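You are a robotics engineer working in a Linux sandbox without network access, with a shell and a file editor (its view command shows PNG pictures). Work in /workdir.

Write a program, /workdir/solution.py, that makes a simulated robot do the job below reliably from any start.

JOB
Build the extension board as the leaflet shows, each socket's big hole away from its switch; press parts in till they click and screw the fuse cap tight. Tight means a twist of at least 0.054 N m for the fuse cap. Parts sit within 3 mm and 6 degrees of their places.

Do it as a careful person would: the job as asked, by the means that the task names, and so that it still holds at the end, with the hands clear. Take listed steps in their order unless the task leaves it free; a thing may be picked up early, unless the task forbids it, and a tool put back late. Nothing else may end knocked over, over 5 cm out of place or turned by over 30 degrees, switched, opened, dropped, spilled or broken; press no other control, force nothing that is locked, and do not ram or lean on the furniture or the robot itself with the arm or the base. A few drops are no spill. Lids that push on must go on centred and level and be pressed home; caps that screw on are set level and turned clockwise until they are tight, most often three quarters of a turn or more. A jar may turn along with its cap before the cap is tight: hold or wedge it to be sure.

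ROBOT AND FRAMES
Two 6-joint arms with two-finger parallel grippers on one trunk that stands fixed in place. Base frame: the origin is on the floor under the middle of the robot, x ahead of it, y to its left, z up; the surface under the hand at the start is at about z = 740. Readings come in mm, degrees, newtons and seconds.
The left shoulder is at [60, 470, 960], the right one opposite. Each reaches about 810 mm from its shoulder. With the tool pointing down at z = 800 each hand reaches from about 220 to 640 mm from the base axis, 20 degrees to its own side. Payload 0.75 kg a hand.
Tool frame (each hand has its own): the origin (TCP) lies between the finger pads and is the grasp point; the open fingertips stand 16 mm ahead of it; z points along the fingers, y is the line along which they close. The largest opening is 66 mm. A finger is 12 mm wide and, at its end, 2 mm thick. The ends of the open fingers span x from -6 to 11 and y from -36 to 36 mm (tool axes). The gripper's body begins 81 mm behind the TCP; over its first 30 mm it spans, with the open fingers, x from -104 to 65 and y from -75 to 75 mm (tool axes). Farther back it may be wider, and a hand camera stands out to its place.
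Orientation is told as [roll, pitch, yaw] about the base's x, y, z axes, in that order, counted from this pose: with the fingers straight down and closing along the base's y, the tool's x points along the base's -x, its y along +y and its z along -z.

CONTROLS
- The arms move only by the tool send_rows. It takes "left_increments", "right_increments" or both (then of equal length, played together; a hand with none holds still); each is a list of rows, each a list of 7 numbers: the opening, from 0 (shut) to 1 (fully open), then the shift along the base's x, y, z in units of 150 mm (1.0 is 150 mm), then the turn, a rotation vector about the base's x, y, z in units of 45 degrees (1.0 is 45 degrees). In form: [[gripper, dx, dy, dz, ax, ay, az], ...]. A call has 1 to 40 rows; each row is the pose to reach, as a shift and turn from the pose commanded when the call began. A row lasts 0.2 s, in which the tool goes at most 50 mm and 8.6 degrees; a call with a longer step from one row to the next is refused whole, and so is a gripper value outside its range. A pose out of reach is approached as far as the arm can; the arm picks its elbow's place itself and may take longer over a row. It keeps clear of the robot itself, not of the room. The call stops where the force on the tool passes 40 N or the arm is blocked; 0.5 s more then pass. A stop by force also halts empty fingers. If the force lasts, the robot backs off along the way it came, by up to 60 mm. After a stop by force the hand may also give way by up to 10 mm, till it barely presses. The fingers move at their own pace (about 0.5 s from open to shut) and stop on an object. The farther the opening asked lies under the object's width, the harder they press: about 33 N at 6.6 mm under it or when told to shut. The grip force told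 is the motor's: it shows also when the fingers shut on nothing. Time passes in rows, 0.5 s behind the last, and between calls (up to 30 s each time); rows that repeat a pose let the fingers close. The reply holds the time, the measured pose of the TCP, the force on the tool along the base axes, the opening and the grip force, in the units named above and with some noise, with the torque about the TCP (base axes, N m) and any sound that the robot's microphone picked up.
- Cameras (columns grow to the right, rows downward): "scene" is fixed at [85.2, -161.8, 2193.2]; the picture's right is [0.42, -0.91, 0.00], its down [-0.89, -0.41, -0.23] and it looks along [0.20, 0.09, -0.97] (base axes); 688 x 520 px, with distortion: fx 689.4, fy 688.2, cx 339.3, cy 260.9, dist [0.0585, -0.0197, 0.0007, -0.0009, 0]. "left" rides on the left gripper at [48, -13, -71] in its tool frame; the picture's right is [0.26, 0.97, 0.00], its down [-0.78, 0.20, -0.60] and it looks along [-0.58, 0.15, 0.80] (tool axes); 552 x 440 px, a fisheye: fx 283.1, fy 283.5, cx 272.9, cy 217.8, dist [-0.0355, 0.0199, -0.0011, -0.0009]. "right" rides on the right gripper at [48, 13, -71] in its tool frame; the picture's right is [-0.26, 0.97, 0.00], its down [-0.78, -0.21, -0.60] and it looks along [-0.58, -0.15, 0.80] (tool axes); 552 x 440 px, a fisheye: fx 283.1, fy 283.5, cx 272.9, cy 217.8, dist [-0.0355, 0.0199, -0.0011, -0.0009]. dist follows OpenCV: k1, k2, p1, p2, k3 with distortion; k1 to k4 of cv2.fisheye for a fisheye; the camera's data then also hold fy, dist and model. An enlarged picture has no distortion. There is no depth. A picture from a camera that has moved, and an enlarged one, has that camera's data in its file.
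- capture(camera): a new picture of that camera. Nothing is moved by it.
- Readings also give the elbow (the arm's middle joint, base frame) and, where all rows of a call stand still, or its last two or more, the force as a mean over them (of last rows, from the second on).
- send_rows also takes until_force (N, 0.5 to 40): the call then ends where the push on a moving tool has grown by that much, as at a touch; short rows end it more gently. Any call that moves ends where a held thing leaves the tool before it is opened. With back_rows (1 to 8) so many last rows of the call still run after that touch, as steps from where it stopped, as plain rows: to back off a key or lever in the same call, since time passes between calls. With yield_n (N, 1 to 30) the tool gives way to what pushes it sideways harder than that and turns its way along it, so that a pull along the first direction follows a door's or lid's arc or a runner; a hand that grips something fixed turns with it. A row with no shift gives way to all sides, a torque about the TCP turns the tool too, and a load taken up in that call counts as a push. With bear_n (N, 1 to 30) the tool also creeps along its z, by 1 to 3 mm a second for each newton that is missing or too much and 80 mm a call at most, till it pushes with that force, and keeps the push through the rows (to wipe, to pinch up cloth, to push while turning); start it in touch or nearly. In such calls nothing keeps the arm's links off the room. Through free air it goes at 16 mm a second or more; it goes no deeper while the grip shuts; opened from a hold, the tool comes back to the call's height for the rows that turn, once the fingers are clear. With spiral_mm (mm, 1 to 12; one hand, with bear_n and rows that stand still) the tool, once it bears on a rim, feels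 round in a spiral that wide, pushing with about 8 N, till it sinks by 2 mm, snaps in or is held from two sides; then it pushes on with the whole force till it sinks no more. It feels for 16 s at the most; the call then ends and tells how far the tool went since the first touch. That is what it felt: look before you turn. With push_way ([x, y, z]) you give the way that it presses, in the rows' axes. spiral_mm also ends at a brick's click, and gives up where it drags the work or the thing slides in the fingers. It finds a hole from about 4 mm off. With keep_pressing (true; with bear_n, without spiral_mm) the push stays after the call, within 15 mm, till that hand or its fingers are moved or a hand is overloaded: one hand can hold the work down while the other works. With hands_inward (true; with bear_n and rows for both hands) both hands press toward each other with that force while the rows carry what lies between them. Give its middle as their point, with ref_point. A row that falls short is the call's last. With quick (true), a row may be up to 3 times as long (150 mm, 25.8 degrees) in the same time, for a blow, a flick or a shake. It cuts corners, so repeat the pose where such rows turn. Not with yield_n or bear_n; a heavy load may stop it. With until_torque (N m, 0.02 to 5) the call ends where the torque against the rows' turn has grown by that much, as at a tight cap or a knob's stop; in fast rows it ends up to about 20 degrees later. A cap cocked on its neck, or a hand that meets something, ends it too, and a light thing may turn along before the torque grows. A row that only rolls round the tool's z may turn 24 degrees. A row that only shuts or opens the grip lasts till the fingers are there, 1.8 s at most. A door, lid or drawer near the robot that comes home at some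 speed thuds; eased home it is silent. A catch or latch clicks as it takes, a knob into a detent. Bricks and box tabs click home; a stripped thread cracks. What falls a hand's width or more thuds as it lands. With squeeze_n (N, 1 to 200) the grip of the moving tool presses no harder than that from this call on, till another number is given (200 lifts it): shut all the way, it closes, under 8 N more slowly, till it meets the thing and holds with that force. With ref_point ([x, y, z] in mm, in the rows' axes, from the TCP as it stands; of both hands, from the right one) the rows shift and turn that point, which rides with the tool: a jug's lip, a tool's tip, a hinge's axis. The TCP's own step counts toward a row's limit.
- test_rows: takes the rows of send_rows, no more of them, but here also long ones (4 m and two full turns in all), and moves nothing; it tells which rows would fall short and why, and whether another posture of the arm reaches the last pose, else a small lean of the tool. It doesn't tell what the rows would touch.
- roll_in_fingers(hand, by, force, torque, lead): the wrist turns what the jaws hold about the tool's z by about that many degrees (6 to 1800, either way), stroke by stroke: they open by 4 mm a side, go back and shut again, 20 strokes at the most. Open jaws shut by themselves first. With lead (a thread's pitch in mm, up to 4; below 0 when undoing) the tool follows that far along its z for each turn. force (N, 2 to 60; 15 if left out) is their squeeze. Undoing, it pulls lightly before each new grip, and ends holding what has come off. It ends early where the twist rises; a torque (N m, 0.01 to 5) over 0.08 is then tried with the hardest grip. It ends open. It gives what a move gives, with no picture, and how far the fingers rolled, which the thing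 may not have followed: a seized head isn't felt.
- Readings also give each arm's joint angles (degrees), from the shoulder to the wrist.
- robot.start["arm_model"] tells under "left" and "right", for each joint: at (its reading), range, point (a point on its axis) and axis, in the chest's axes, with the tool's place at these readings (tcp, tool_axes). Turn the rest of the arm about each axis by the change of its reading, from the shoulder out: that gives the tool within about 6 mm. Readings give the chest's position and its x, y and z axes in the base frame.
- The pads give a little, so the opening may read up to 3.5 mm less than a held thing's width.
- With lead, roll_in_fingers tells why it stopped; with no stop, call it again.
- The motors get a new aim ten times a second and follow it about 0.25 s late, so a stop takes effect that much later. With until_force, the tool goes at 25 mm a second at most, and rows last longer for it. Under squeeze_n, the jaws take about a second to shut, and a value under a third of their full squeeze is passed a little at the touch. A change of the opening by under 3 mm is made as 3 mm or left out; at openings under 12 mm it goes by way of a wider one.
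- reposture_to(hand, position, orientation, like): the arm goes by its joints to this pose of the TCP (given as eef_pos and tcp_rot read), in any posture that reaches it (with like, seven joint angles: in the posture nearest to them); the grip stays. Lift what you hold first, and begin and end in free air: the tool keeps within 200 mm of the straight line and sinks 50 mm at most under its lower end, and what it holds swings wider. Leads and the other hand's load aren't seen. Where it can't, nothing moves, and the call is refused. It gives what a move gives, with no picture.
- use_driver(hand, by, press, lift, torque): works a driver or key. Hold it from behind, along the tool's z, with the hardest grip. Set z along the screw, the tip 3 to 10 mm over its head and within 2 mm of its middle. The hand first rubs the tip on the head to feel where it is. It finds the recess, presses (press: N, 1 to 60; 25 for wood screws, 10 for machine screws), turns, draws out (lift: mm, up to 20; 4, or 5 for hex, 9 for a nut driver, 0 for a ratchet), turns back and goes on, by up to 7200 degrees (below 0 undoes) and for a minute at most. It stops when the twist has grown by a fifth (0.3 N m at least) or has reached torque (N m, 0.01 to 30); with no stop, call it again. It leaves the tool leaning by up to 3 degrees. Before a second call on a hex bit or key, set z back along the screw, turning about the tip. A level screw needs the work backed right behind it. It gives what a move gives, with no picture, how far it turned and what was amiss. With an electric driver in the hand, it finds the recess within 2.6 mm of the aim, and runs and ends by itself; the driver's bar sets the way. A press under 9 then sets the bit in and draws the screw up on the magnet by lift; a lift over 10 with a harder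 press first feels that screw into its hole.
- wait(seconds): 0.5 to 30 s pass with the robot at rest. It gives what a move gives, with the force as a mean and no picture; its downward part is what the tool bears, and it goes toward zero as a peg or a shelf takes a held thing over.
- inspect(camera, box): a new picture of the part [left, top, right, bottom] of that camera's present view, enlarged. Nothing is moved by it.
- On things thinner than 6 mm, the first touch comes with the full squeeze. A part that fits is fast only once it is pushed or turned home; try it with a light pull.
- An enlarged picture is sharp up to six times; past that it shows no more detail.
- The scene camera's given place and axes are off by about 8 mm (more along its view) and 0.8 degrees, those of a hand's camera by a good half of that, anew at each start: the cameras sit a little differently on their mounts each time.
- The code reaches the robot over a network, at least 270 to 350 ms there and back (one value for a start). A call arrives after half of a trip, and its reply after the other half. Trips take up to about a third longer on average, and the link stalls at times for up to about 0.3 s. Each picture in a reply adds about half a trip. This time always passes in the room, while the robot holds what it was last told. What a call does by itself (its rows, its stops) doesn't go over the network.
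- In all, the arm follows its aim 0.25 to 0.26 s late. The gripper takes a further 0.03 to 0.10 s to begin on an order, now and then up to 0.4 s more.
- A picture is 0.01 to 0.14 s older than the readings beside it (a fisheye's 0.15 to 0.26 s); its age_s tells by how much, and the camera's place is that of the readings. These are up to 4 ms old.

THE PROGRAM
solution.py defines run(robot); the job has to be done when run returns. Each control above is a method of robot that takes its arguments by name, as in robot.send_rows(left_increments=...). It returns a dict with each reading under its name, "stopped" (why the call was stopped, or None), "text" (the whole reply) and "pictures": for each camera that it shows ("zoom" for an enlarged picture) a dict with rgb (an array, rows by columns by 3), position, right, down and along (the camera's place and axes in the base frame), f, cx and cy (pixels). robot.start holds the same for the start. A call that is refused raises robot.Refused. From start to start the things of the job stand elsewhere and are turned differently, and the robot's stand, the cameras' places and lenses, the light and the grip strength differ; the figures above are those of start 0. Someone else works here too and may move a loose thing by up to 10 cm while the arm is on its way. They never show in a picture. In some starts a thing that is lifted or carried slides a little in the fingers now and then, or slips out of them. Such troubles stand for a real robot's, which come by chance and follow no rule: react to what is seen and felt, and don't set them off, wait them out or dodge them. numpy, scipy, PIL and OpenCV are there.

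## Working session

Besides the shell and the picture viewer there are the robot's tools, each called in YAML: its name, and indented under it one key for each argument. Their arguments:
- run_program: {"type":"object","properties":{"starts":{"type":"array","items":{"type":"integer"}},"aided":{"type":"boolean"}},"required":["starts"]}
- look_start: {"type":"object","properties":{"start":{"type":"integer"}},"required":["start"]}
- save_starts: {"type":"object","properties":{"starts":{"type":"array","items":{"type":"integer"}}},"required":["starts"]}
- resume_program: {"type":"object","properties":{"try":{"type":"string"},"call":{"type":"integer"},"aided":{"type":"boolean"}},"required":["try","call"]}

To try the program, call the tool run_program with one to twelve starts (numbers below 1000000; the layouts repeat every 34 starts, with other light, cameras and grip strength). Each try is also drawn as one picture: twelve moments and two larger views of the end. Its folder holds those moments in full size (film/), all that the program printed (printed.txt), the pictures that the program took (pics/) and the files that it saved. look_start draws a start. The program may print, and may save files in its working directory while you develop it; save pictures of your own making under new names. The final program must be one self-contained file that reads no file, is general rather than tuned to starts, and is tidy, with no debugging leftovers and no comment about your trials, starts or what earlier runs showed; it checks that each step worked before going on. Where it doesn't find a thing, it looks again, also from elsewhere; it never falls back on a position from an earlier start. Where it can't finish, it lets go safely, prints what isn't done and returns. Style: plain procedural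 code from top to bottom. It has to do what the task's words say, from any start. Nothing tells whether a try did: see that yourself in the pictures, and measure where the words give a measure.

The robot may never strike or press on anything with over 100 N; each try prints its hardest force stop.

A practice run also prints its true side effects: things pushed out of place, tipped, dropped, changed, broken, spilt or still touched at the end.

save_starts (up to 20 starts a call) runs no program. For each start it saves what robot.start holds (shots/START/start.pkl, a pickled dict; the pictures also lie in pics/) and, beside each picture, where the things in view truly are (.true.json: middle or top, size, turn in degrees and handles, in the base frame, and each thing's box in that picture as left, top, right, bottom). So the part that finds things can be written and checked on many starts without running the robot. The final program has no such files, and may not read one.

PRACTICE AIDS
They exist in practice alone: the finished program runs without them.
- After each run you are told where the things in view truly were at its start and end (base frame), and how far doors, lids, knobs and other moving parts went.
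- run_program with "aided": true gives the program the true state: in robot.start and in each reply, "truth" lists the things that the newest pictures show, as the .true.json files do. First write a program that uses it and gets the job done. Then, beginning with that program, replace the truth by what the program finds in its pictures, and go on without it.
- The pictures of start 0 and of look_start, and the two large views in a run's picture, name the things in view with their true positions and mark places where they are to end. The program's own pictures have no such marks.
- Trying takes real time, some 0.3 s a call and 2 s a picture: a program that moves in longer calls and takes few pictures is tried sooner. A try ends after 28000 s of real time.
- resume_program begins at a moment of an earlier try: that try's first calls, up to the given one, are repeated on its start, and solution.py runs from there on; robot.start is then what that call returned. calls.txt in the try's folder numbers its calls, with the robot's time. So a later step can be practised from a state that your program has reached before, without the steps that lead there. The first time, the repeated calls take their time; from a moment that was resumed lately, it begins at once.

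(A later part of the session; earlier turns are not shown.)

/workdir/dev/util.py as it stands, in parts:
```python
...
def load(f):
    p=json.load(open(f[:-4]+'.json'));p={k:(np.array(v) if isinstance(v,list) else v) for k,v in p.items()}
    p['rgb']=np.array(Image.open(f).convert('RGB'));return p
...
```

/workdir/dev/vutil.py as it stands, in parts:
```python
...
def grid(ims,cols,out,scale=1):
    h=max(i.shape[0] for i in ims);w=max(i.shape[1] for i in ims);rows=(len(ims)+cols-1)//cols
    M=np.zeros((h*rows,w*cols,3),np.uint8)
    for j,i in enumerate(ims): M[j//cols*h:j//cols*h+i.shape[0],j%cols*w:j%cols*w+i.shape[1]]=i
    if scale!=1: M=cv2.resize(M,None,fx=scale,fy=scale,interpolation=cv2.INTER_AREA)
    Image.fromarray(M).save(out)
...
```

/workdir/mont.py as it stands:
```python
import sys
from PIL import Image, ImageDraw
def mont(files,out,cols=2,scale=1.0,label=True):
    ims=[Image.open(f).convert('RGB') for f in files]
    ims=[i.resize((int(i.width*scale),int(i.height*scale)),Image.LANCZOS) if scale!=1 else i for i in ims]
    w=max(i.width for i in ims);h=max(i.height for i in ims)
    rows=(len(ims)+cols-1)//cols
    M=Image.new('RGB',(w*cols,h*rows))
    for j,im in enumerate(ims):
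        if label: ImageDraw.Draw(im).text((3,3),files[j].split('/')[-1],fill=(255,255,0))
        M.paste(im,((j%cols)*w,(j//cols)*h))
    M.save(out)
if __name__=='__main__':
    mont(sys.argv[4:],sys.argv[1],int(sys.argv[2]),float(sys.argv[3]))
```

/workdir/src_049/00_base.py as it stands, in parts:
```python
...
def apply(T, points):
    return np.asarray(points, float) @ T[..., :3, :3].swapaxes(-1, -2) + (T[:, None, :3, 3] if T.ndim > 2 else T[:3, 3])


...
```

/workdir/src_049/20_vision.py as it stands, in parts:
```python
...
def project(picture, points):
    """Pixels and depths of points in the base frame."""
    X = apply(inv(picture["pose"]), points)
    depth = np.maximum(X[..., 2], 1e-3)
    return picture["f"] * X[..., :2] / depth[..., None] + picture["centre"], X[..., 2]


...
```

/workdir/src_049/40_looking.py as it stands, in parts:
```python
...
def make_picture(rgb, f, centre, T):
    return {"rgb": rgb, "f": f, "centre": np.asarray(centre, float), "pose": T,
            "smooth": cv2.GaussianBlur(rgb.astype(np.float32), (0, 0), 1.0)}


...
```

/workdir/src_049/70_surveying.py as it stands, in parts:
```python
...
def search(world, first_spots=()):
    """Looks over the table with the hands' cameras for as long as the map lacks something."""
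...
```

```bash
cd /workdir && cat src/80_inserting.py src/85_screwing.py src/90_main.py dev/tracing.py
```

```text
# ---------------------------------------------------------------- putting parts in
# A part is tilted so that one corner of its foot dips into the hole, with room to spare. The corner is
# then moved against the hole's walls, and the part is righted as it goes down along them.

STEPS = [(name, at(20, y, 6)) for name, (y, _) in RAIL_PLACES.items()]
STEPS += [("surge guard", at(-108, 0, 6)), ("frame", at(0, 0, 29)), ("charger", at(-106, 24, 24))]
STEPS += [("socket", at(x, 24, 24)) for x in COLUMNS] + [("switch", at(x, -30, 24)) for x in COLUMNS]
STEPS += [("holder", at(-113, -30, 24)), ("lamp", at(-86, -30, 24)), ("cover", at(0, 0, 40))]
STEPS += [("fuse", at(-113, -30, 40)), ("cap", at(-113, -30, 52))]
# Each kind's foot: its size and its tilts along x and y; the room that its corner is given; and how far
# under the rim it lies when dipped, when fully worked in and when seated. The cover's holes go over the
# modules, so its corner is that of the modules and its room lies outward.
FEET = {kind: dict(zip(("size", "tilts", "spare", "dip", "depth", "guide"), map(np.array, values)))
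        for kinds, *values in (
            (RAIL_PLACES, (200, 12), (2, 23), 2.8, 4.3, 8, 7),
            (["surge guard"], (24, 40), (17, 10), 2.8, 3.8, 6, 5.5),
            (["frame"], (260, 104), (1.5, 3.8), 2.8, 3.6, 5.5, 5),
            (["charger"], (18, 40), (24, 11), 2.8, 4.7, 13, 16),
            (["socket"], (36, 40), (12, 11), 2.8, 4.7, 13, 16),
            (["switch"], (18, 25), (24, 18), 2.8, 4.5, 13, 16),
            (["holder"], (14, 14), (24, 24), 2.0, 3.6, 13, 16),
            (["lamp"], (10, 10), (24, 24), 1.8, 3.0, 13, 16),
            (["cover"], (240, 93), (9, 7), -2.8, 3.6, 4.5, 12),
            (["fuse"], (6, 6), (24, 24), 1.2, 2.2, 13, 20),
            (["cap"], (13, 13), (10, 10), -1.2, 1.6, 4, 8))
        for kind in kinds}


def look_at_board(world, arm, picture, place, doubt, but=None):
    T = world["board"]["pose"]
    others = [fingers(arm)] + ([(MODELS[arm["held"]["kind"]], held_pose(arm))] if arm["held"] else [])
    others += [(MODELS[but["kind"]], but["pose"])] if but else []
    covariance = about(T, apply(T, place[:3, 3]), (doubt, doubt, 1.0), (0.3, 0.3, doubt / 3))
    fit = locate(picture, board_model(world, but), T, covariance, others)
    trace("board", fit and round(fit["score"], 2), fit and twist_to(T @ place, fit["pose"] @ place), picture=picture, fits=[fit])
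    if not fit or fit["score"] < 0.4:
        raise Setback("the board isn't where it was")
    move_board(world, fit["pose"])


def line_up(world, arm, place, doubt):
    """Finds the held part and the board in one picture."""
    kind = arm["held"]["kind"]
    low, high = bounds(kind)
    rim = frame_points(low[0] - 45, high[0] + 45, low[1] - 45, high[1] + 45, FEET[kind]["guide"], 30)
    picture = hand_picture(world, arm, np.vstack([surroundings(kind, held_pose(arm), 6),
                                                  apply(world["board"]["pose"] @ place, rim)]))
    look_in_hand(arm, picture, [(board_model(world), world["board"]["pose"])])
    look_at_board(world, arm, picture, place, doubt)


def corners_of(kind):
    """The ways in which the foot of a part can lead: toward its corners, or all round."""
    if kind in ROUND:
        return list(rz(np.arange(0, 360, 45))[:, :2, 0])
    return [np.array(signs) for signs in ((1, 1), (-1, 1), (-1, -1), (1, -1))[:2 if kind == "cover" else 4]]


def dipped(kind, corner, sideways, depth, tilt):
    """The pose, from its seat, of a tilted part whose corner lies so far beyond its place and under the rim."""
    foot = FEET[kind]
    angles, point = foot["tilts"] * corner * tilt, np.r_[corner * foot["size"] / 2, 0]
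    return pose(rot((-angles[1], angles[0], 0)), point + np.r_[corner * sideways, foot["guide"] - depth]) @ pose(p=-point)


def best_corner(world, arm, place, tried):
    """The corner with which the hand has most room, and that rather pushes the board back than away."""
    kind, seat = arm["held"]["kind"], world["board"]["pose"] @ place
    maps, corners = relief(world), corners_of(kind)
    tools = np.array([seat @ dipped(kind, corner, 0, 4, 1) @ inv(arm["in hand"]) for corner in corners])
    q, final = joints_for(arm, tools), joints_for(arm, seat @ inv(arm["in hand"]))
    tips = clearances(maps[:1], tools, opened(TIP_POINTS, arm["opening"]))[0]
    points = np.vstack([opened(ROOT_POINTS, arm["opening"]), BODY_POINTS])
    body = clearances(maps[1:2], tools, points)[0]
    drift = seat[:2, :2].T @ (world["board"]["pose"] - world["home"])[:2, 3]
    eye = apply(tools, arm["camera"][None, :3, 3])[:, 0] - tools[:, :3, 3]
    costs = (np.abs(q - final).max(1) / 15 + np.maximum(6 - leeway(q), 0) * 3 + np.maximum(1 - tips, 0)
             + np.maximum(6 - body, 0) * 3 + 50 * near_stand(arm, q, points) + np.array(corners) @ drift * FEET[kind]["spare"] / 25
             + np.maximum(0.65 - eye[:, 2] / np.linalg.norm(eye, axis=1), 0) * 12
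             + [2 * sum(np.array_equal(corner, other) for other in tried) for corner in corners])
    trace("corners", costs, leeway(q).round(), tips.round(), body.round())
    return corners[costs.argmin()]


def height_left(world, arm, place):
    """How far the highest corner of the held part's foot stands above its seat."""
    foot = level(rectangle(*FEET[arm["held"]["kind"]]["size"]), 0)
    return apply(inv(world["board"]["pose"] @ place) @ held_pose(arm), foot)[:, 2].max()


def work_in(world, arm, place, corner):
    """Takes the held part from above its hole down into it; True if it went in."""
    kind = arm["held"]["kind"]
    size, _, spare, dip, depth, guide = FEET[kind].values()
    over, long = 0.7 * spare, size[0] > 100

    def tool(*stage):
        return world["board"]["pose"] @ place @ dipped(kind, corner, *stage) @ inv(arm["in hand"])

    glide(world, arm, tool(-spare, -8, 1), 15)
    line_up(world, arm, place, 2)
    point = apply(arm["in hand"], np.r_[corner * size / 2, 0])
    arrive(world, arm, tool(-spare, -3, 1), np.array([point, arm["in hand"][:3, 3]]), 1.0)
    trace("above", corner, cstate(world, arm, place, corner))
    sink(world, arm, tool(-spare, dip, 1), point)
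    trace("dipped", cstate(world, arm, place, corner), arm["force"])
    # Stages: sideways in x and y, depth, tilt along x and y, push along x and y, and the rows that it takes.
    stages = [(-spare, -spare, dip, 1, 1, 0, 0, 0)]
    if long:
        stages += [(over, -spare, dip + 0.5, 1, 1, 1, 0, 3), (over, -spare, dip + 0.5, 0, 1, 1, 0, 3)]
    righted = min(depth, 2 * dip + 1)
    stages += [(over, over, dip + 1, not long, 1, 1, 1, 3),
               (over, over, (dip + 1 + righted) / 2, (not long) / 2, 0.5, 1, 1, 4),
               (over, over, righted, 0, 0, 1, 1, 4), (0, 0, depth, 0, 0, 0, 0, 3)]
    for a, b in zip(stages, stages[1:]):
        rows = np.linspace(a, b, b[-1] + 1)[1:]
        tools = np.array([tool(row[:2], row[2], row[3:5]) for row in rows])
        path = joints_for(arm, tools)
        pushes = (rows[:, 5:7] * corner * np.copysign(0.4, spare)) @ (world["board"]["pose"] @ place)[:3, :2].T
        follow(world, arm, path, [strain(arm, q, apply(true_pose(arm, q), point), push) for q, push in zip(path, pushes)])
        trace("stage", cstate(world, arm, place, corner), arm["force"])
        if apply(tool_pose(arm), point)[2] - apply(tools[-1], point)[2] > 4.5:
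            break
    relax(world, arm)
    line_up(world, arm, place, 3)
    trace("in?", round(height_left(world, arm, place), 1), off(world, arm, place))
    return guide - height_left(world, arm, place) > 0.4 * min(depth, guide)


def press(world, arm, point, forces):
    """Pushes down at a point, harder each time, till something clicks."""
    push, before, clicks = strain(arm, arm["target"], point, -UP), 0, arm["clicks"]
    for force in forces:
        ramp = np.r_[np.linspace(before, force, 5)[1:], force]
        reply, before = follow(world, arm, [arm["target"]] * 5, np.outer(ramp, push), pressing=True), force
        trace("press", force, twist_to(true_pose(arm, arm["target"]), tool_pose(arm)), arm["force"])
        if arm["clicks"] > clicks or reply["stopped"]:
            break
    follow(world, arm, [arm["target"]] * 2, pressing=True)


def press_with_fingertips(world, thing, offset):
    """Presses on a part, this far along it from its middle, with the shut fingers of the better placed hand."""
    kind, arms = thing["kind"], list(world["arms"].values())
    spot = apply(thing["place"], (offset, -7 if kind in ("frame", "cover") else 0, bounds(kind)[1][2]))
    maps, point = relief(world), apply(world["board"]["pose"], spot)
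    tools = pose(ATTITUDES, point - ATTITUDES @ FINGERTIP)
    costs = np.array([tool_costs(arm, maps, raised(tools, 6), np.zeros(len(tools)), True) for arm in arms])
    if not np.isfinite(costs.min()):
        raise Setback(f"no hand can press on the {kind}")
    arm, T = arms[costs.min(1).argmin()], tools[costs.min(0).argmin()]
    park(world, but=arm)
    arm["grip"], clicks = 0, arm["clicks"]
    travel(world, arm, joints_for(arm, raised(T, 40)))
    picture = hand_picture(world, arm, box_corners(point - 70, point + (70, 70, 0)))
    look_at_board(world, arm, picture, pose(p=spot), 4, thing)
    T = shifted(T, apply(world["board"]["pose"], spot) - point)
    arrive(world, arm, raised(T, 4 + thing["height"]), FINGERTIP[None], 1.2)
    glide(world, arm, T, 3)
    press(world, arm, apply(T, FINGERTIP), (8,) if kind == "fuse" else (12, 20, 27, 34, 41, 48))
    thing["clicked"] = arm["clicks"] > clicks
    arm["grip"] = 0
    rise(world, arm)
    return arm


def look_at_seat(world, arm, thing):
    """Notes how high a part that was let go stands above its seat. Outside its hole it is loose again."""
    kind, place = thing["kind"], thing["place"]
    picture = hand_picture(world, arm, surroundings(kind, thing["pose"], 35))
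    look_at_board(world, arm, picture, place, 3, thing)
    others, guide = [fingers(arm), (board_model(world, thing), world["board"]["pose"])], FEET[kind]["guide"]
    swing = min(12, 600 / np.ptp(bounds(kind), axis=0).max())
    inside, outside = (locate(picture, MODELS[kind], raised(thing["pose"], height), covariance, others, good=0.9)
                       for height, covariance in ((1, spread((0.3, 0.3, guide / 3), swing / 12)),
                                                  (guide, spread(4, swing))))
    scores = [fit["score"] if fit else 0 for fit in (inside, outside)]
    trace("seat", kind, np.array(scores), [twist_to(np.eye(4), inv(thing["pose"]) @ fit["pose"]) for fit in (inside, outside) if fit], picture=picture, fits=[inside])
    if max(scores) < 0.45:
        thing["state"] = "dropped"
        raise Setback(f"the {kind} isn't at its place")
    T = outside["pose"] if scores[1] > scores[0] + 0.1 else inside["pose"]
    thing["height"] = apply(inv(thing["pose"]) @ T, level(rectangle(*FEET[kind]["size"]), 0))[:, 2].max()
    if thing["height"] > guide - 1:
        thing.update(state="loose", pose=T, propped=True)
        raise Setback(f"the {kind} lies outside its place")


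def is_home(world, arm, thing):
    """The rails and the fuse only rest in their seats; all other parts click."""
    if thing["clicked"]:
        return True
    look_at_seat(world, arm, thing)
    return thing["kind"] in (*RAIL_PLACES, "fuse") and thing["height"] < 2


def release_height(kind):
    """How far above its seat a part is let go, where the fingers can't follow it all the way."""
    return float(FEET[kind]["guide"] - FEET[kind]["depth"] + 1.5) if kind in ("cover", "fuse", "cap") else 0.0


def insert(world, arm, place):
    """Brings the held part into its place, presses it as far as the grip allows, and lets it go."""
    thing, tried, clicks = arm["held"], [], arm["clicks"]
    kind = thing["kind"]
    park(world, but=arm)
    above = raised(world["board"]["pose"] @ place @ inv(arm["in hand"]), HOVER + release_height(kind))
    travel(world, arm, joints_for(arm, above))
    line_up(world, arm, place, 4)
    checkpoint(world, "above%d" % world["step"])
    while True:
        tried.append(best_corner(world, arm, place, tried))
        if work_in(world, arm, place, tried[-1]):
            break
        glide(world, arm, raised(tool_pose(arm), 8 + FEET[kind]["guide"] - height_left(world, arm, place)))
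        if len(tried) == 4 or norm(rotvec((arm["grasp"] @ arm["in hand"])[:3, :3])) > 10:
            raise Setback(f"the {kind} doesn't go in")
    trace("TRIES", kind, len(tried))
    if kind == "cap":
        turn_cap(world, arm, clear_turn(world, arm, arm["target"])[1])
    elif not release_height(kind) and arm["clicks"] == clicks:
        glide(world, arm, raised(true_pose(arm, arm["target"]), -max(height_left(world, arm, place) - 1, 0)), 3)
        if arm["clicks"] == clicks:
            press(world, arm, apply(world["board"]["pose"] @ place, middle(kind)),
                  (12,) if kind in RAIL_PLACES else (12, 20, 27))
    let_go(world, arm, 9 if kind == "cap" else 2.5)
    thing.update(state="seated", place=place, pose=world["board"]["pose"] @ place, height=0.0,
                 clicked=arm["clicks"] > clicks)
    rise(world, arm)
    return thing


# ---------------------------------------------------------------- screwing the cap on
# The wrist turns it stroke by stroke with a light grip, which slips before the thread could strip.

PITCH, TWIST, CAP_GRIP = 2.0, 0.08, 23.0


def clear_turn(world, arm, q):
    """The widest range of the last joint in which the hand's body keeps clear of everything."""
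    angles = np.arange(-156.0, 157, 4)
    path = np.c_[np.tile(q[:5], (len(angles), 1)), angles]
    gaps = clearances(relief(world)[2:], true_pose(arm, path), BODY_POINTS)[0]
    blocked = np.r_[-1, np.flatnonzero((gaps < 5) | near_stand(arm, path, BODY_POINTS)), len(angles)]
    widest = np.diff(blocked).argmax()
    if np.diff(blocked)[widest] < 10:
        raise Setback("the hand has no room to turn the cap")
    return angles[blocked[widest] + 1], angles[blocked[widest + 1] - 1]


def turn_cap(world, arm, last):
    """One clockwise stroke up to this angle of the last joint; True if the growing twist ended it."""
    set_grip(world, arm, 0, squeeze_n=10)
    angles = np.arange(0, last - arm["target"][5], 8)[1:]
    if not len(angles):
        return False
    path = joints_for(arm, raised(true_pose(arm, arm["target"]), -PITCH * angles / 360))
    path[:, 5] += angles
    reply = follow(world, arm, path, pressing=True, until_torque=TWIST)
    trace("stroke", angles[-1], arm["joints"][5], twist_to(true_pose(arm, path[-1]), tool_pose(arm))[:3], reply[arm["hand"] + "_moment"], arm["force"], arm["opening"])
    return "torque" in (reply["stopped"] or "")


def screw_tight(world, cap):
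    """Goes on till the cap is right down and has twice stopped the wrist."""
    def grip_pose(R):
        return pose(R, apply(cap["pose"], (0, 0, cap["height"] + CAP_GRIP)))

    def upright(arm):
        return np.r_[joints_for(arm, raised(grip_pose(DOWN), 30))[:5], 0]

    arm, stops = min(world["arms"].values(), key=lambda arm: (leeway(upright(arm)) < 2, is_parked(arm))), 0
    park(world, but=arm)
    for _ in range(12):
        q = upright(arm)
        q[5], last = clear_turn(world, arm, joints_for(arm, grip_pose(DOWN)))
        arm["grip"] = 40
        travel(world, arm, q)
        look_at_seat(world, arm, cap)
        if stops >= 2 and cap["height"] < 1.5:
            return
        T = grip_pose(true_pose(arm, q)[:3, :3])
        arrive(world, arm, raised(T, 8), np.array([(0, 0, 9)]), 0.8)
        glide(world, arm, T, 3)
        stops = stops + 1 if turn_cap(world, arm, last) else 0
        set_grip(world, arm, 40)
        rise(world, arm, 30)
    raise Setback("the cap doesn't get tight")


# ---------------------------------------------------------------- the job

def get_ready(world):
    """Maps the table and calibrates both arms."""
    for postures in (PARKED, ASIDE):
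        for hand, arm in world["arms"].items():
            reposture(world, arm, postures[hand])
        try:
            survey(world, scene_view(world))
            break
        except Setback as setback:
            print(f"Looking again: {setback}.")
    else:
        raise Setback("the board and the leaflet aren't to be found")
    trace([(t["kind"], round(t["merit"], 2)) for t in world["things"]])
    for arm in world["arms"].values():
        if not persist(world, calibrate, arm):
            raise Setback(f"the {arm['hand']} arm can't be calibrated")
    world["room"] = room_heights(world)
    persist(world, search)


def fit_part(world, kind, place):
    """Does one step of the leaflet, going on from wherever an earlier attempt has left it."""
    thing = next((thing for thing in things_of(world, kind, ["seated"])
                  if norm((thing["place"] - place)[:3, 3]) < 1), None)
    if thing is None:
        arm = next((arm for arm in world["arms"].values() if arm["held"]), None)
        if arm is None:
            move = fetch(world, kind, raised(world["board"]["pose"] @ place, release_height(kind)))
            arm = move["arm"]
            arm["place"] = pose((inv(world["board"]["pose"]) @ move["to"])[:3, :3], place[:3, 3])
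        thing = insert(world, arm, arm["place"])
        if kind != "cap" and is_home(world, arm, thing):
            return
    if kind == "cap":
        return screw_tight(world, thing)
    for offset in (22, -30, 74) if FEET[kind]["size"][0] > 100 else (0, 0):
        if thing["clicked"] or is_home(world, press_with_fingertips(world, thing, offset), thing):
            return
    raise Setback(f"the {kind} doesn't go home")


def clear_hands(world, keep=()):
    """Lifts the hands off the work and puts down what they hold, but for these kinds."""
    for arm in world["arms"].values():
        if not arm["held"] and arm["grip"] == 0 and arm["opening"] > 3:
            set_grip(world, arm, arm["opening"] + 8)
        if tool_pose(arm)[2, 3] < TABLE + 110:
            rise(world, arm)
        if arm["held"] and arm["held"]["kind"] not in keep:
            put_aside(world, arm)


def persist(world, step, *arguments):
    """True once the step is done; after each setback the hands are cleared and the map is renewed."""
    for attempt in range(8):
        try:
            if attempt:
                clear_hands(world, keep=["fuse"])
                remap(world)
            step(world, *arguments)
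            return True
        except (Setback, world["robot"].Refused) as setback:
            print(f"Setback: {setback}.")
    return False


def run(robot):
    robot = Counted(robot)
    world = {"robot": robot, "arms": {hand: new_arm(robot.start, hand) for hand in HANDS}, "moves": 0}
    TRACE["world"] = world
    take_readings(world, robot.start)
    try:
        get_ready(world)
    except (Setback, robot.Refused) as setback:
        print(f"Nothing is done: {setback}.")
        return
    checkpoint(world, "cal")
    build(world, 0)


def build(world, first):
    for number, (kind, place) in list(enumerate(STEPS))[first:]:
        world["step"] = number
        trace("=====", number, kind)
        if not persist(world, fit_part, kind, place):
            print("Not done:", ", ".join(kind for kind, _ in STEPS[number:]) + ".")
            break
        checkpoint(world, "done%d" % number)
    else:
        print("The extension board is built and its fuse cap is tight.")
    try:
        clear_hands(world)
        park(world)
    except (Setback, world["robot"].Refused) as setback:
        print(f"The hands aren't parked: {setback}.")
import pickle,time,os,sys
from PIL import Image
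np.set_printoptions(precision=2,suppress=True,linewidth=220)
TRACE={'n':0,'world':None}
import builtins
def log(*a,**k):
    with open('log.txt','a') as f: builtins.print(*a,file=f)
def print(*a,**k):
    log(*a);builtins.print(*a,flush=True)
def trace(*a,picture=None,fits=()):
    tag=''
    if picture is not None:
        TRACE['n']+=1;tag='#%d'%TRACE['n']
        im=(255*(picture['rgb']/255.)**.7).astype(np.uint8)
        for r in fits:
            if r is None: continue
            px=project(picture,apply(r['pose'],r['edges']['points']))[0]
            for (u,v),m in zip(px,r['matched']):
                cv2.circle(im,(int(round(u)),int(round(v))),1,(0,255,0) if m>.5 else (255,0,255),-1)
        Image.fromarray(im).save('o%03d.jpg'%TRACE['n'],quality=88)
        pickle.dump({'jpg':cv2.imencode('.jpg',picture['rgb'],[1,96])[1],**{k:v for k,v in picture.items() if k not in('rgb','smooth')},
           'fits':[r and r['pose'] for r in fits],'tag':a[:2],'arms':{h:{k:v for k,v in arm.items() if k!='lens'} for h,arm in TRACE['world']['arms'].items()},
           'things':TRACE['world']['things']},open('p%03d.pkl'%TRACE['n'],'wb'))
    log('[%d]'%TRACE['world']['robot'].calls,*[str(x).replace('np.float64','') for x in a],tag,flush=True)
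KNOWN=('time_s','eef_pos','tcp_rot','wrist_force','mean force','moment','opening','gripper_force','joint angles','elbow','chest position','chest axes','stops so far')
class Counted:
    def __init__(s,robot,calls=0): s.r=robot;s.calls=calls;s.start=robot.start;s.Refused=robot.Refused;s.last=robot.start
    def __getattr__(s,name):
        def f(**k):
            r=getattr(s.r,name)(**k);s.calls+=1;s.last=r
            extra=[l for l in r['text'].split('\n') if l.split(':')[0].replace('left_','').replace('right_','') not in KNOWN and 'joints allow' not in l and name!='inspect']
            if extra: log('[%d] ROBOT'%s.calls,name,' | '.join(extra)[:400])
            return r
        return f
def checkpoint(world,name):
    pickle.dump({**{k:v for k,v in world.items() if k not in('robot','room','table')},'table':np.packbits(world['table']),'calls':world['robot'].calls,'start':{'pictures':{'scene':world['robot'].start['pictures']['scene']}}},open('ck_%s.pkl'%name,'wb'))
    log('CHECKPOINT',name,world['robot'].calls)
def restore(robot,f):
    w=pickle.load(open(f,'rb'));w['robot']=Counted(robot,w['calls']);w['robot'].start=w['start'];TRACE['world']=w
    w['table']=np.unpackbits(w['table']).reshape(MAP_SIZE)>0;w['room']=room_heights(w);take_readings(w,robot.start);return w
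```

```bash
cd /workdir && for d in runs/049_* runs/048_*; do echo "== $d: $(grep -c . $d/log.txt) lines; last: $(grep '=====' $d/log.txt | tail -1)"; grep -E "^Setback" $d/log.txt | sort | uniq -c | sort -rn | head -5; grep TRIES $d/log.txt | awk '{printf "%s ", $NF}'; echo; done
```

```text
== runs/049_start10: 861 lines; last: [904] ===== 18 cap 
      2 Setback: the cap lies outside its place.
      1 Setback: the cap doesn't go in.
1 1 1 1 2 1 1 1 1 2 2 1 1 1 1 1 2 4 2 3 1 
== runs/049_start12: 515 lines; last: [344] ===== 4 frame 
      5 Setback: no frame is to be found.
      2 Setback: the frame doesn't go in.
      1 Setback: the live rail doesn't go in.
      1 Setback: the frame isn't at its place.
1 1 1 1 2 
== runs/049_start15: 948 lines; last: [1066] ===== 17 fuse 
      8 Setback: the fuse isn't where it was.
      1 Setback: the lamp doesn't go in.
      1 Setback: the cover doesn't go in.
2 1 1 3 1 2 1 1 1 1 1 1 1 1 1 2 3 
== runs/049_start16: 553 lines; last: [216] ===== 4 frame 
      5 Setback: the frame doesn't go in.
      1 Setback: the frame lies outside its place.
      1 Setback: the frame isn't where it was.
      1 Setback: the fingers don't get down round the frame.
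1 1 1 1 3 
== runs/049_start18: 225 lines; last: [291] ===== 5 charger 
      7 Setback: no hand can get at the charger.
      1 Setback: the charger isn't where it was.
1 1 3 1 1 
== runs/049_start19: 613 lines; last: [535] ===== 12 switch 
      8 Setback: the switch doesn't go home.
3 1 1 1 2 1 1 1 1 1 1 2 2 
== runs/049_start20: 222 lines; last: [367] ===== 1 neutral rail 
      8 Setback: no hand can get at the neutral rail.
      3 Setback: the live rail doesn't go in.
      1 Setback: the left arm was stopped: stopped in row 1 (left hand): the force on the tool passed its limit at 40 N (the readings are from after the stop); the commanded pose is now the measured one.
1 
== runs/049_start21: 433 lines; last: [567] ===== 13 switch 
      8 Setback: no hand can get at the switch.
1 1 1 1 2 1 1 1 1 1 1 1 1 
== runs/049_start22: 205 lines; last: [279] ===== 5 charger 
      8 Setback: no hand can get at the charger.
      1 Setback: the left arm was stopped: stopped in row 1 (left hand): the force on the tool passed its limit at 40 N (the readings are from after the stop); the commanded pose is now the measured one.
1 1 1 1 1 
== runs/049_start3: 499 lines; last: [660] ===== 13 switch 
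      8 Setback: no hand can get at the switch.
      1 Setback: the neutral rail lies outside its place.
1 1 1 1 2 2 1 1 1 1 1 1 1 1 
== runs/049_start5: 977 lines; last: [840] ===== 17 fuse 
      8 Setback: the fuse doesn't go in.
      1 Setback: the surge guard isn't where it was.
1 1 1 1 1 1 1 1 2 1 1 1 1 1 2 2 2 
== runs/049_start7: 412 lines; last: [569] ===== 9 socket 
      7 Setback: no hand can get at the socket.
      1 Setback: the socket isn't where it was.
4 1 1 1 4 1 1 1 2 
== runs/048_start0: 686 lines; last: [830] ===== 18 cap 
      1 Setback: the earth rail lies outside its place.
      1 Setback: the cap lies outside its place.
1 1 1 4 1 1 1 1 1 1 1 1 1 1 1 1 1 1 1 1 1 
== runs/048_start1: 480 lines; last: [596] ===== 13 switch 
      8 Setback: no hand can get at the switch.
      1 Setback: the left arm was stopped: stopped in row 8 (left hand): the force on the tool passed its limit at 42 N (the readings are from after the stop); the commanded pose is now the measured one.
2 1 1 1 1 1 1 1 1 1 1 1 1 
== runs/048_start4: 5 lines; last: 

== runs/048_start9: 680 lines; last: [817] ===== 18 cap 
      1 Setback: the right arm was stopped: stopped in row 5 (right hand): the held thing left the tool; the commanded pose is now the measured one.
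1 1 1 2 2 1 1 1 1 1 1 1 1 3 1 1 1 1 4 
```

```bash
cd /workdir && awk '/===== 17/{f=1} f' runs/049_start5/log.txt | cut -c1-220 | head -60; echo ......; awk '/===== 17/{f=1} f' runs/049_start15/log.txt | cut -c1-220 | head -16
```

```text
[840] ===== 17 fuse 
[840] plan fuse left True 2.2 6 [613.5  129.04 744.  ] [475.08 289.64 789.21] tilts [20, 20] 
[843] look block [(0.74), (0.63)] [-0.7  -1.15 -0.05 -0.04  0.09 -0.18] #219
[844] look fuse [(0.61)] [ 0.3  -0.2   0.4  -0.   -0.08  0.37] #220
[848] at grasp [-0.41  0.9  -0.39 -0.01  0.13  0.23] [ 1.1 -0.9  3.2] 
[849] shut 4.8 6 [-0.31  1.1  -0.59 -0.01  0.13  0.13] [-2.8  1.9  4.4] 
[851] in hand fuse [0.21 0.78 0.57] [-4.46  0.38 -1.45 -0.78 -0.49  0.13] #221
[853] in hand fuse [0.74 0.73 0.74] [-4.49  0.29 -1.89 -1.27  4.2   0.22] #222
[853] board 0.91 [ 0.27  0.33 -0.5   0.    0.11 -0.01] #223
CHECKPOINT above17 853
[853] corners [ 1.47  1.43  3.35 36.75 19.1  24.37 51.98 20.4 ] [ 26.  26.  10.  -4.   2.   0. -10.  -0.] [14. 12. 13. 15. 14. 15. 13. 12.] [54. 51. 39. 30. 32. 41. 52. 53.] 
[855] in hand fuse [0.62 0.86 0.7 ] [-0.01 -0.81 -0.83  0.25  0.28  0.04] #224
[855] board 0.89 [-0.08 -0.37 -0.01 -0.05 -0.18  0.05] #225
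[857] above [0.71 0.71] [ -0.51  -1.45  -2.54 -16.99  16.72  -0.1 ] 
[860] dipped [ -0.88  -1.16  -0.26 -17.01  16.81   0.01] [-2.6 -0.5 11.9] 
[861] stage [ -0.87  -0.96  -0.09 -17.13  17.01   0.74] [-3.   2.2 13. ] 
[862] stage [-1.19  0.4  -0.63 -8.24  8.74  0.63] [-8.1  5.5 11. ] 
[864] in hand fuse [0.85 0.75 0.71] [-0.01 -0.81 -0.83  0.25  0.28  0.04] #226
[864] board 0.93 [ 0.27  0.12 -0.1  -0.06  0.02 -0.01] #227
[864] in? 21.9 [-3.06  1.98 21.04 -8.22  8.66  0.96] 
[865] corners [ 1.44  3.55  2.67 10.79  7.78 27.87 57.36 23.65] [ 29.  29.  15.   5.   8.  -1. -12.  -1.] [15. 15. 14. 16. 15. 15. 15. 14.] [55. 55. 43. 37. 40. 48. 57. 55.] 
[867] in hand fuse [0.81 0.83 0.77] [-0.29 -0.93 -0.61  0.11  0.17 -0.  ] #228
[867] board 0.9 [-0.06  0.12 -0.   -0.06  0.1  -0.04] #229
[868] above [1. 0.] [-1.35 -0.   -1.31 -0.09 23.83 -0.15] 
[871] dipped [-1.95 -0.    0.57 -0.11 23.93 -0.05] [-3.1  0.7 16.7] 
[872] stage [-1.91 -0.    0.44  0.34 24.31  0.31] [1.6 0.7 9.5] 
[873] stage [-1.42 -0.    0.04  0.38 12.15  0.33] [-8.5  4.2 12.7] 
[874] stage [-1.67  0.   -0.75  0.65  0.51  0.53] [-7.2  4.3 14.9] 
[876] in hand fuse [0.78 0.83 0.81] [-0.43 -0.81 -0.29 -1.9   1.32  0.2 ] #230
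[876] board 0.9 [ 0.19 -0.22  0.11  0.19 -0.03 -0.02] #231
[876] in? 20.1 [-3.47  1.67 19.9   2.77  1.49  1.15] 
[877] corners [ 3.42  3.49  2.97 25.45  8.46 23.36 49.58 13.71] [30. 27. 12. -0.  6.  0. -9.  2.] [15. 15. 15. 16. 15. 16. 15. 14.] [55. 53. 41. 37. 39. 47. 57. 56.] 
[879] in hand fuse [0.81 0.8  0.7 ] [-0.43 -0.81 -0.29 -1.9   1.32  0.2 ] #232
[879] board 0.89 [-0.02 -0.24 -0.11 -0.03 -0.07 -0.08] #233
[881] above [0. 1.] [  0.33  -1.6   -0.95 -23.81   0.01  -0.21] 
[884] dipped [  0.19  -1.58  -0.64 -23.83   0.15   0.12] [ 3.5 -2.9 14.5] 
[885] stage [ -0.08  -0.83  -0.54 -24.23   0.08   0.69] [-8.5  5.9 12.4] 
[886] stage [ -1.85   1.86  -0.48 -11.46   0.3    0.52] [ 5.6 -1.4  5.2] 
[888] in hand fuse [0.85 0.78 0.7 ] [-0.43 -0.81 -0.29 -1.9   1.32  0.2 ] #234
[888] board 0.87 [ 0.25  0.07 -0.23 -0.14  0.03  0.05] #235
[888] in? 21.1 [ -4.34   3.73  20.49 -11.49   0.36   0.51] 
[889] corners [ 3.42  3.5   4.98 25.09  8.59 23.89 50.29 14.61] [ 30.  27.  12.  -0.   6.  -0. -10.   2.] [15. 14. 15. 15. 15. 16. 15. 14.] [55. 53. 41. 37. 39. 47. 57. 55.] 
[891] in hand fuse [0.77 0.78 0.75] [-0.34 -0.87 -1.05  0.14  0.23  0.03] #236
[891] board 0.91 [-0.35  0.22  0.5   0.06  0.09 -0.03] #237
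[894] above [1. 0.] [-1.23  0.   -3.14  0.07 23.78  0.23] 
[897] dipped [-0.84 -0.    0.75 -0.03 23.78  0.22] [-5.3  2.1 13.3] 
[898] stage [-0.58 -0.    0.7  -0.03 24.08  0.73] [1.8 0.9 8.7] 
[899] stage [-0.36 -0.   -0.03  0.38 12.11  0.68] [-9.2  5.9 12. ] 
[900] stage [-0.31  0.   -0.85  0.31  0.28  0.64] [-8.8  4.  13.7] 
[902] in hand fuse [0.79 0.88 0.8 ] [-0.27 -0.84  0.14 -1.92  0.77  0.6 ] #238
[902] board 0.91 [ 0.46 -0.26 -0.08  0.02 -0.02 -0.02] #239
[902] in? 19.6 [-2.07  1.24 19.42  2.35  0.72  1.  ] 
Setback: the fuse doesn't go in.
[913] found {} [] #240
[913] found {} [] 
[915] in hand fuse [0.55 0.64 0.11] [-4.83  0.18 -2.01  0.15 -0.96  0.21] #241
[915] board 0.89 [-0.12  0.18 -0.15 -0.01 -0.06 -0.  ] #242
CHECKPOINT above17 915
[915] corners [ 1.43  1.57  2.5   8.9   7.52 27.5  56.81 22.61] [ 30.  29.  15.   5.   9.  -1. -12.  -1.] [14. 13. 12. 12. 15. 12. 13. 12.] [54. 53. 41. 35. 37. 45. 54. 53.] 
[917] in hand fuse [0.3  0.88 0.8 ] [-0.27 -1.09 -0.48 -0.05  0.19 -0.09] #243
......
[1066] ===== 17 fuse 
[1066] plan fuse left True 0.0 6 [571.68 237.92 744.  ] [408.08 383.51 789.68] tilts [5, 5] 
[1069] look block [(0.89), (0.7)] [-0.02  0.05  0.27 -0.07 -0.26 -0.12] #265
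[1070] look fuse [(0.43)] [ 4.79  1.07 -1.21 -0.08  0.23 -0.04] #266
Setback: the fuse isn't where it was.
[1080] found {'fuse': 1} [] #267
[1080] found {'fuse': 1} [] 
[1083] found {'fuse': 1} [] #268
[1083] found {'fuse': 1} [] 
[1087] found {'fuse': 1} [] #269
[1087] found {'fuse': 1} [] 
[1090] found {'fuse': 1} [] #270
[1090] found {'fuse': 1} [] 
[1093] found {'fuse': 1} [] #271
[1093] found {'fuse': 1} [] 
[1097] found {'fuse': 1} [] #272
```

```bash
cd /workdir && python3 mont.py v/a.png 3 0.8 runs/049_start5/o220.jpg runs/049_start5/o221.jpg runs/049_start5/o222.jpg runs/049_start5/o226.jpg runs/049_start15/o265.jpg runs/049_start15/o266.jpg
```

```text
(no output)
```

View /workdir/v/a.png

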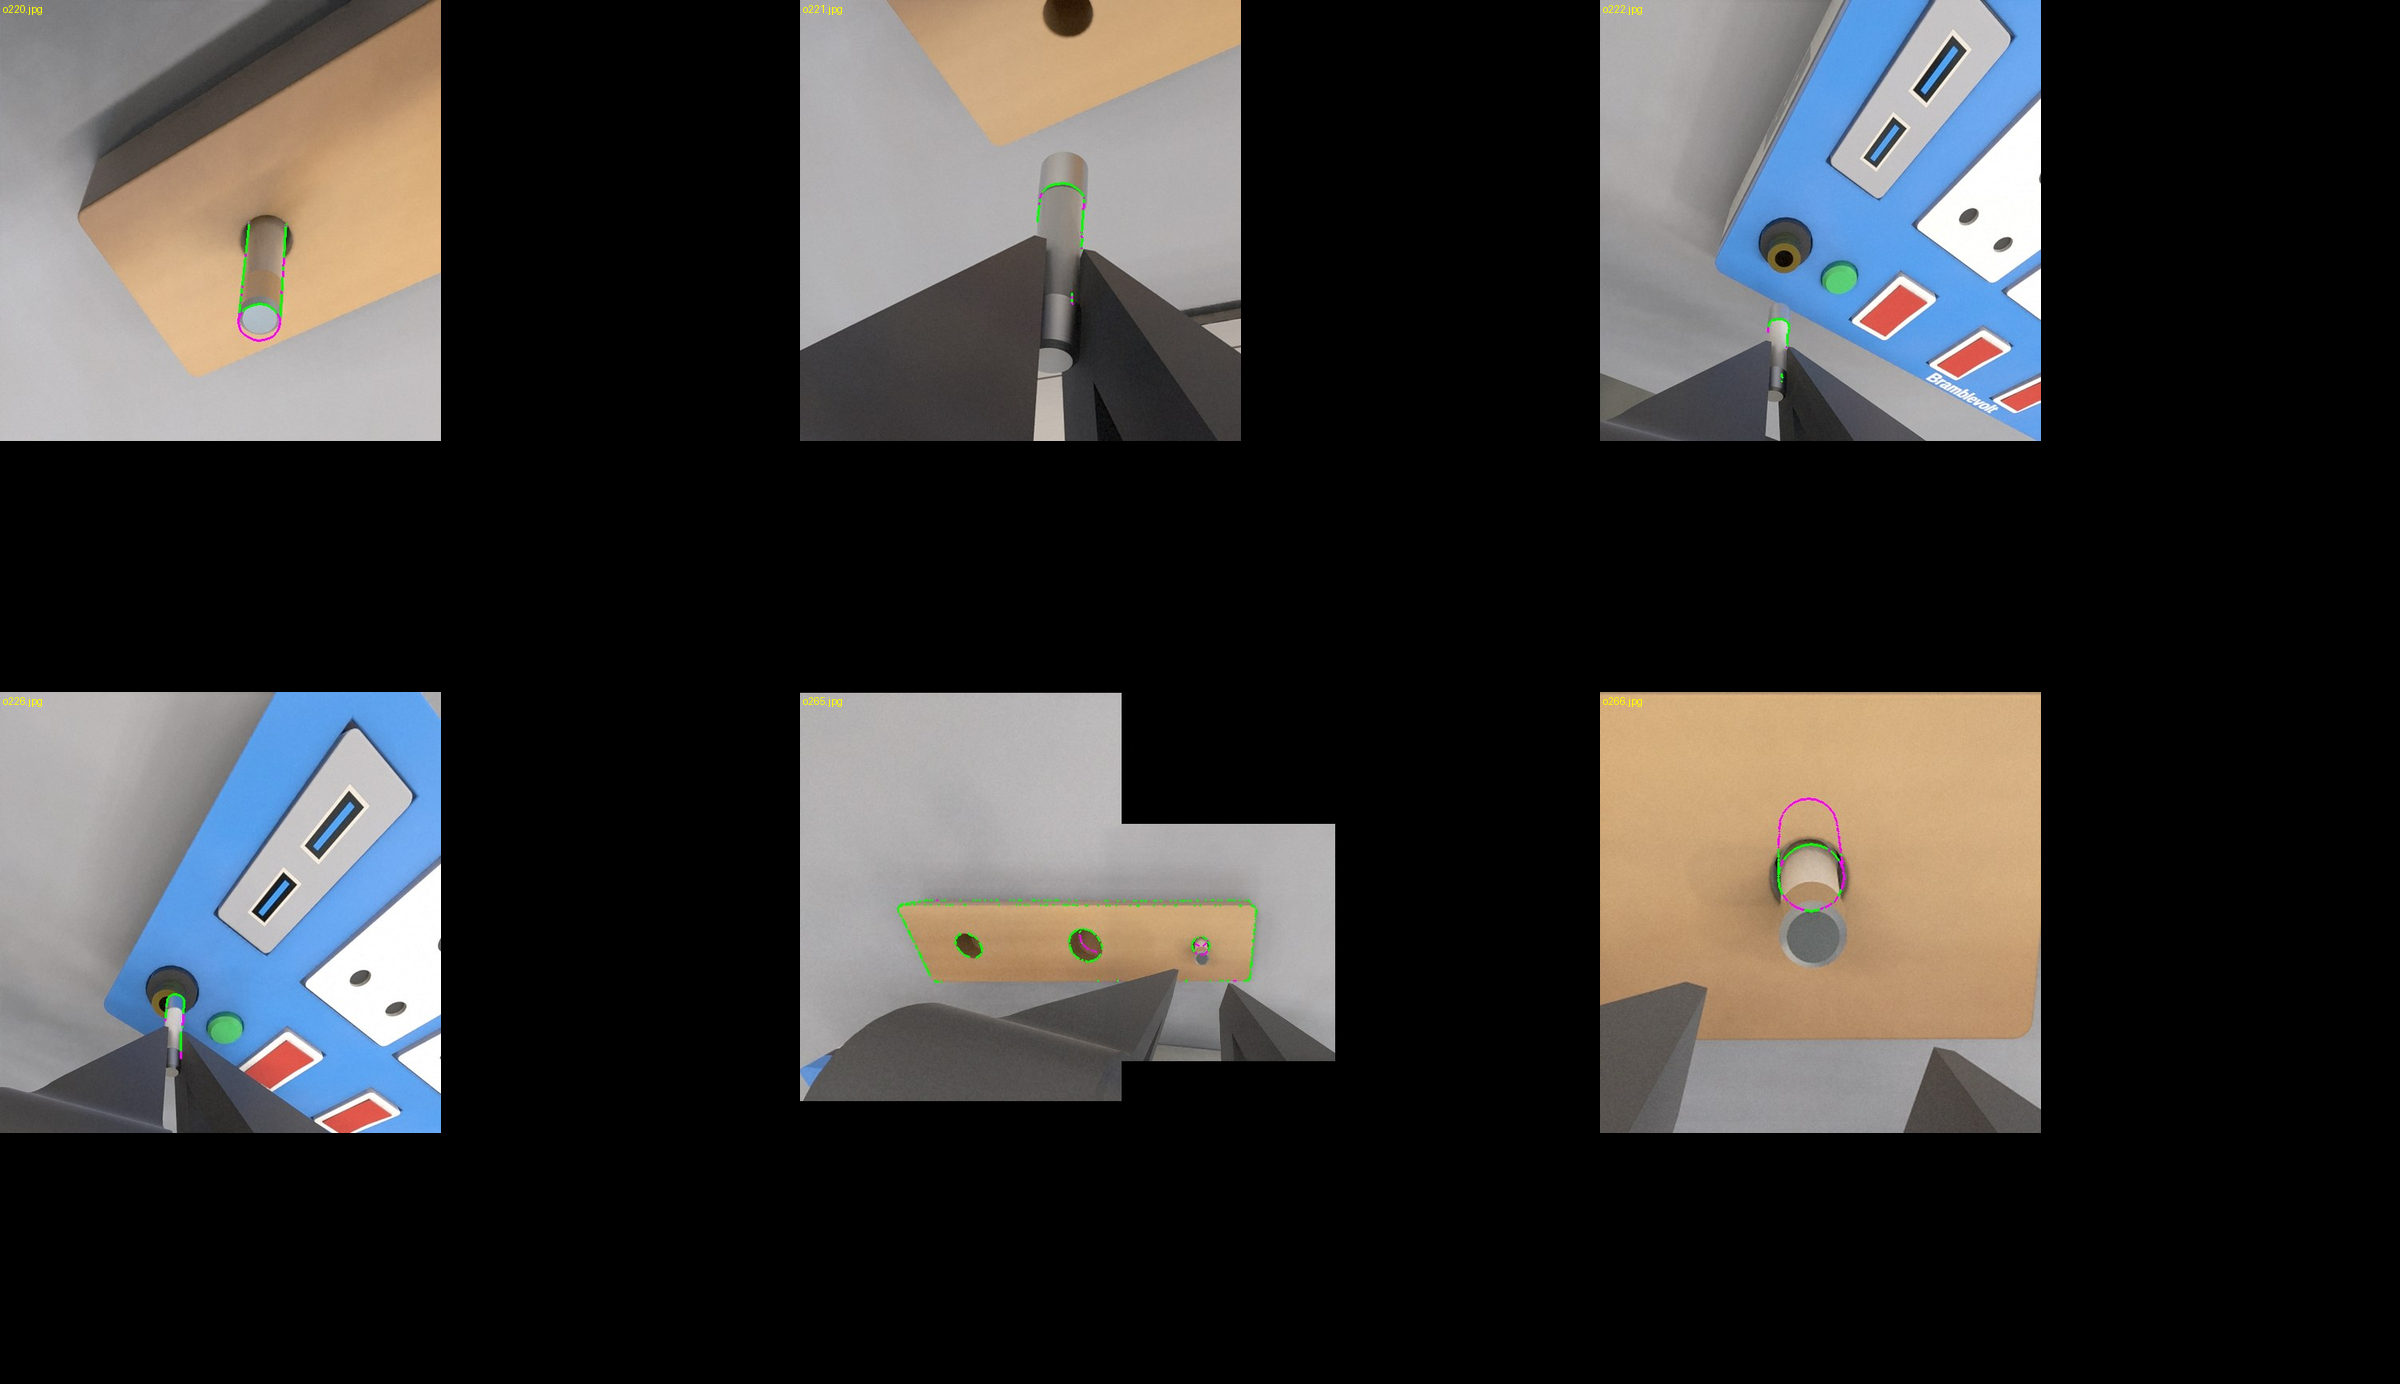

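```bash
cd /workdir && cat dev/vutil.py dev/ed.py dev/par.sh mont.py; grep -h -B3 -A6 "left the tool" runs/048_start9/log.txt | cut -c1-200 | head -30; grep -l "===== 17" runs/*/log.txt
```

```text
import json,sys,pickle,time
from PIL import Image
import os,glob
for f in sorted(glob.glob('/workdir/src/[0-9]*.py')):
    exec(compile(open(f).read(),f,'exec'))
np.set_printoptions(precision=2,suppress=True,linewidth=200)
def mkpic(p):
    rgb=p['rgb']
    return {'rgb':rgb,'f':p['f'],'centre':np.array([p['cx'],p['cy']])-0.5,'smooth':cv2.GaussianBlur(rgb.astype(np.float32),(0,0),1.0),
      'pose':pose(Rotation.from_matrix(np.array([p['right'],p['down'],p['along']]).T).as_matrix(),p['position'])}
def loadpic(f):
    p=json.load(open(f[:-4]+'.json'));p['rgb']=np.array(Image.open(f).convert('RGB'));return mkpic(p)
def overlay(pic,fits,gamma=.7):
    im=(255*(pic['rgb']/255.)**gamma).astype(np.uint8)
    for r in fits:
        if r is None: continue
        px=project(pic,apply(r['pose'],r['edges']['points']))[0]
        for (u,v),m in zip(px,r['matched']):
            cv2.circle(im,(int(round(u)),int(round(v))),1,(0,255,0) if m>.5 else (255,0,255),-1)
    return im
def wire(pic,things,gamma=.7,im=None,col=(255,255,0)):
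    if im is None: im=(255*(pic['rgb']/255.)**gamma).astype(np.uint8)
    h,w=im.shape[:2]
    n,f,c,o,s=draw(pic,things,(0,0,w,h));s=s[f]
    e=np.zeros((h,w),bool);e[:,:-1]|=s[:,1:]!=s[:,:-1];e[:-1]|=s[1:]!=s[:-1]
    im[e]=col;return im
def rectify(pic,T,z,ra,rb,s,grid=10,gamma=.7):
    A,B=np.meshgrid(np.arange(ra[0],ra[1],1/s),np.arange(rb[1],rb[0],-1/s))
    uv=project(pic,apply(T,np.stack([A,B,np.full(A.shape,z)],-1)))[0].astype(np.float32)
    im=cv2.remap(pic['rgb'],uv[...,0],uv[...,1],cv2.INTER_CUBIC)
    im=(255*(im/255.)**gamma).astype(np.uint8)
    if grid:
        ov=im.copy()
        for x in range(int(np.ceil(ra[0]/grid))*grid,ra[1],grid):
            cv2.line(ov,(int((x-ra[0])*s),0),(int((x-ra[0])*s),9999),(0,255,255),1);cv2.putText(im,str(x),(int((x-ra[0])*s),10),0,.3,(255,255,0))
        for y in range(int(np.ceil(rb[0]/grid))*grid,rb[1],grid):
            cv2.line(ov,(0,int((rb[1]-y)*s)),(9999,int((rb[1]-y)*s)),(0,255,255),1);cv2.putText(im,str(y),(0,int((rb[1]-y)*s)),0,.3,(255,255,0))
        im=cv2.addWeighted(im,.75,ov,.25,0)
    return im
def grid(ims,cols,out,scale=1):
    h=max(i.shape[0] for i in ims);w=max(i.shape[1] for i in ims);rows=(len(ims)+cols-1)//cols
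    M=np.zeros((h*rows,w*cols,3),np.uint8)
    for j,i in enumerate(ims): M[j//cols*h:j//cols*h+i.shape[0],j%cols*w:j%cols*w+i.shape[1]]=i
    if scale!=1: M=cv2.resize(M,None,fx=scale,fy=scale,interpolation=cv2.INTER_AREA)
    Image.fromarray(M).save(out)
def trace(*a,**k): print(*a)
def fake_world(n):
    st=pickle.load(open(f'/workdir/shots/{n%34}/start.pkl','rb'))
    w={'arms':{h:new_arm(st,h) for h in HANDS},'moves':0};take_readings(w,st);return w
def load_world(f):
    w=pickle.load(open(f,'rb'));w['table']=np.unpackbits(w['table']).reshape(MAP_SIZE)>0;w['room']=room_heights(w);return w
def sub(f,a,b):
    f='/workdir/src/'+f if '/' not in f else f
    s=open(f).read();assert s.count(a)==1,(f,a,s.count(a));open(f,'w').write(s.replace(a,b))
def between(f,a,b,new):
    f='/workdir/src/'+f if '/' not in f else f
    s=open(f).read();i=s.index(a);j=s.index(b,i+1) if b else len(s);open(f,'w').write(s[:i]+new+s[j:])
#!/bin/bash
s=$1; shift; a=(); b=(); i=0; for x in "$@"; do if ((i%2)); then b+=($x); else a+=($x); fi; i=$((i+1)); done
python3 $s "${a[@]}" > /tmp/a.txt 2>&1 & python3 $s "${b[@]}" > /tmp/b.txt 2>&1; wait; cat /tmp/a.txt /tmp/b.txt
import sys
from PIL import Image, ImageDraw
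def mont(files,out,cols=2,scale=1.0,label=True):
    ims=[Image.open(f).convert('RGB') for f in files]
    ims=[i.resize((int(i.width*scale),int(i.height*scale)),Image.LANCZOS) if scale!=1 else i for i in ims]
    w=max(i.width for i in ims);h=max(i.height for i in ims)
    rows=(len(ims)+cols-1)//cols
    M=Image.new('RGB',(w*cols,h*rows))
    for j,im in enumerate(ims):
        if label: ImageDraw.Draw(im).text((3,3),files[j].split('/')[-1],fill=(255,255,0))
        M.paste(im,((j%cols)*w,(j//cols)*h))
    M.save(out)
if __name__=='__main__':
    mont(sys.argv[4:],sys.argv[1],int(sys.argv[2]),float(sys.argv[3]))
[207] press 20 [ 2.91  2.88  4.89  0.46 -0.86  0.38] [ 6.5  7.1 25.5] 
[208] ROBOT send_rows heard: snap
[208] press 27 [ 3.02  3.08  3.4   0.35 -0.94  0.37] [ 5.4  7.1 31. ] 
[211] ROBOT send_rows stopped in row 5 (right hand): the held thing left the tool; the commanded pose is now the measured one
Setback: the right arm was stopped: stopped in row 5 (right hand): the held thing left the tool; the commanded pose is now the measured one.
[222] found {} [] #66
[222] found {} [] 
CHECKPOINT done3 222
[222] ===== 4 frame 
[222] plan frame left True 1.0 20.5 [584.49 377.02 740.  ] [406.78  34.06 769.48] tilts [0, 0] 
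[227] look frame [(0.81)] [ 0.53  0.59  0.71 -0.04  0.17  0.05] #67
runs/048_start0/log.txt
runs/048_start9/log.txt
runs/049_start10/log.txt
runs/049_start15/log.txt
runs/049_start5/log.txt
```

```bash
cd /workdir && cat >> dev/vutil.py <<'E'
def loadp(f):
    d=pickle.load(open(f,'rb'));rgb=cv2.imdecode(d['jpg'],1)
    pic=make_picture(rgb,d['f'],d['centre'],d['pose']);return pic,d
def tagged(run,*pats):
    import re
    out=[]
    for l in open(run+'/log.txt'):
        m=re.search(r'#(\d+)\s*$',l)
        if m and any(re.search(p,l) for p in pats): out.append(run+'/p%03d.pkl'%int(m.group(1)))
    return out
E
cat > dev/f1.py <<'E'
exec(open('/workdir/dev/vutil.py').read())
ims=[]
for run in ['runs/048_start0','runs/048_start9','runs/049_start10','runs/049_start5']:
    fs=tagged(run,'look fuse')[:1]+tagged(run,'in hand fuse')[:3]
    for f in fs:
        pic,d=loadp(f)
        T=d['fits'][0]
        px=project(pic,apply(T,[(0,0,0),(0,0,32)]))[0];c=px.mean(0);r=max(np.ptp(px,axis=0).max()*.9,60)
        im=(255*(pic['rgb']/255.)**.8).astype(np.uint8)
        M=np.float32([[200/r,0,200-c[0]*200/r],[0,200/r,200-c[1]*200/r]])
        ims.append(cv2.warpAffine(im,M,(400,400),flags=cv2.INTER_CUBIC)[:,60:340])
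grid(ims,8,'v/a.png',.8)
E
python3 dev/f1.py
```

```text
(no output)
```

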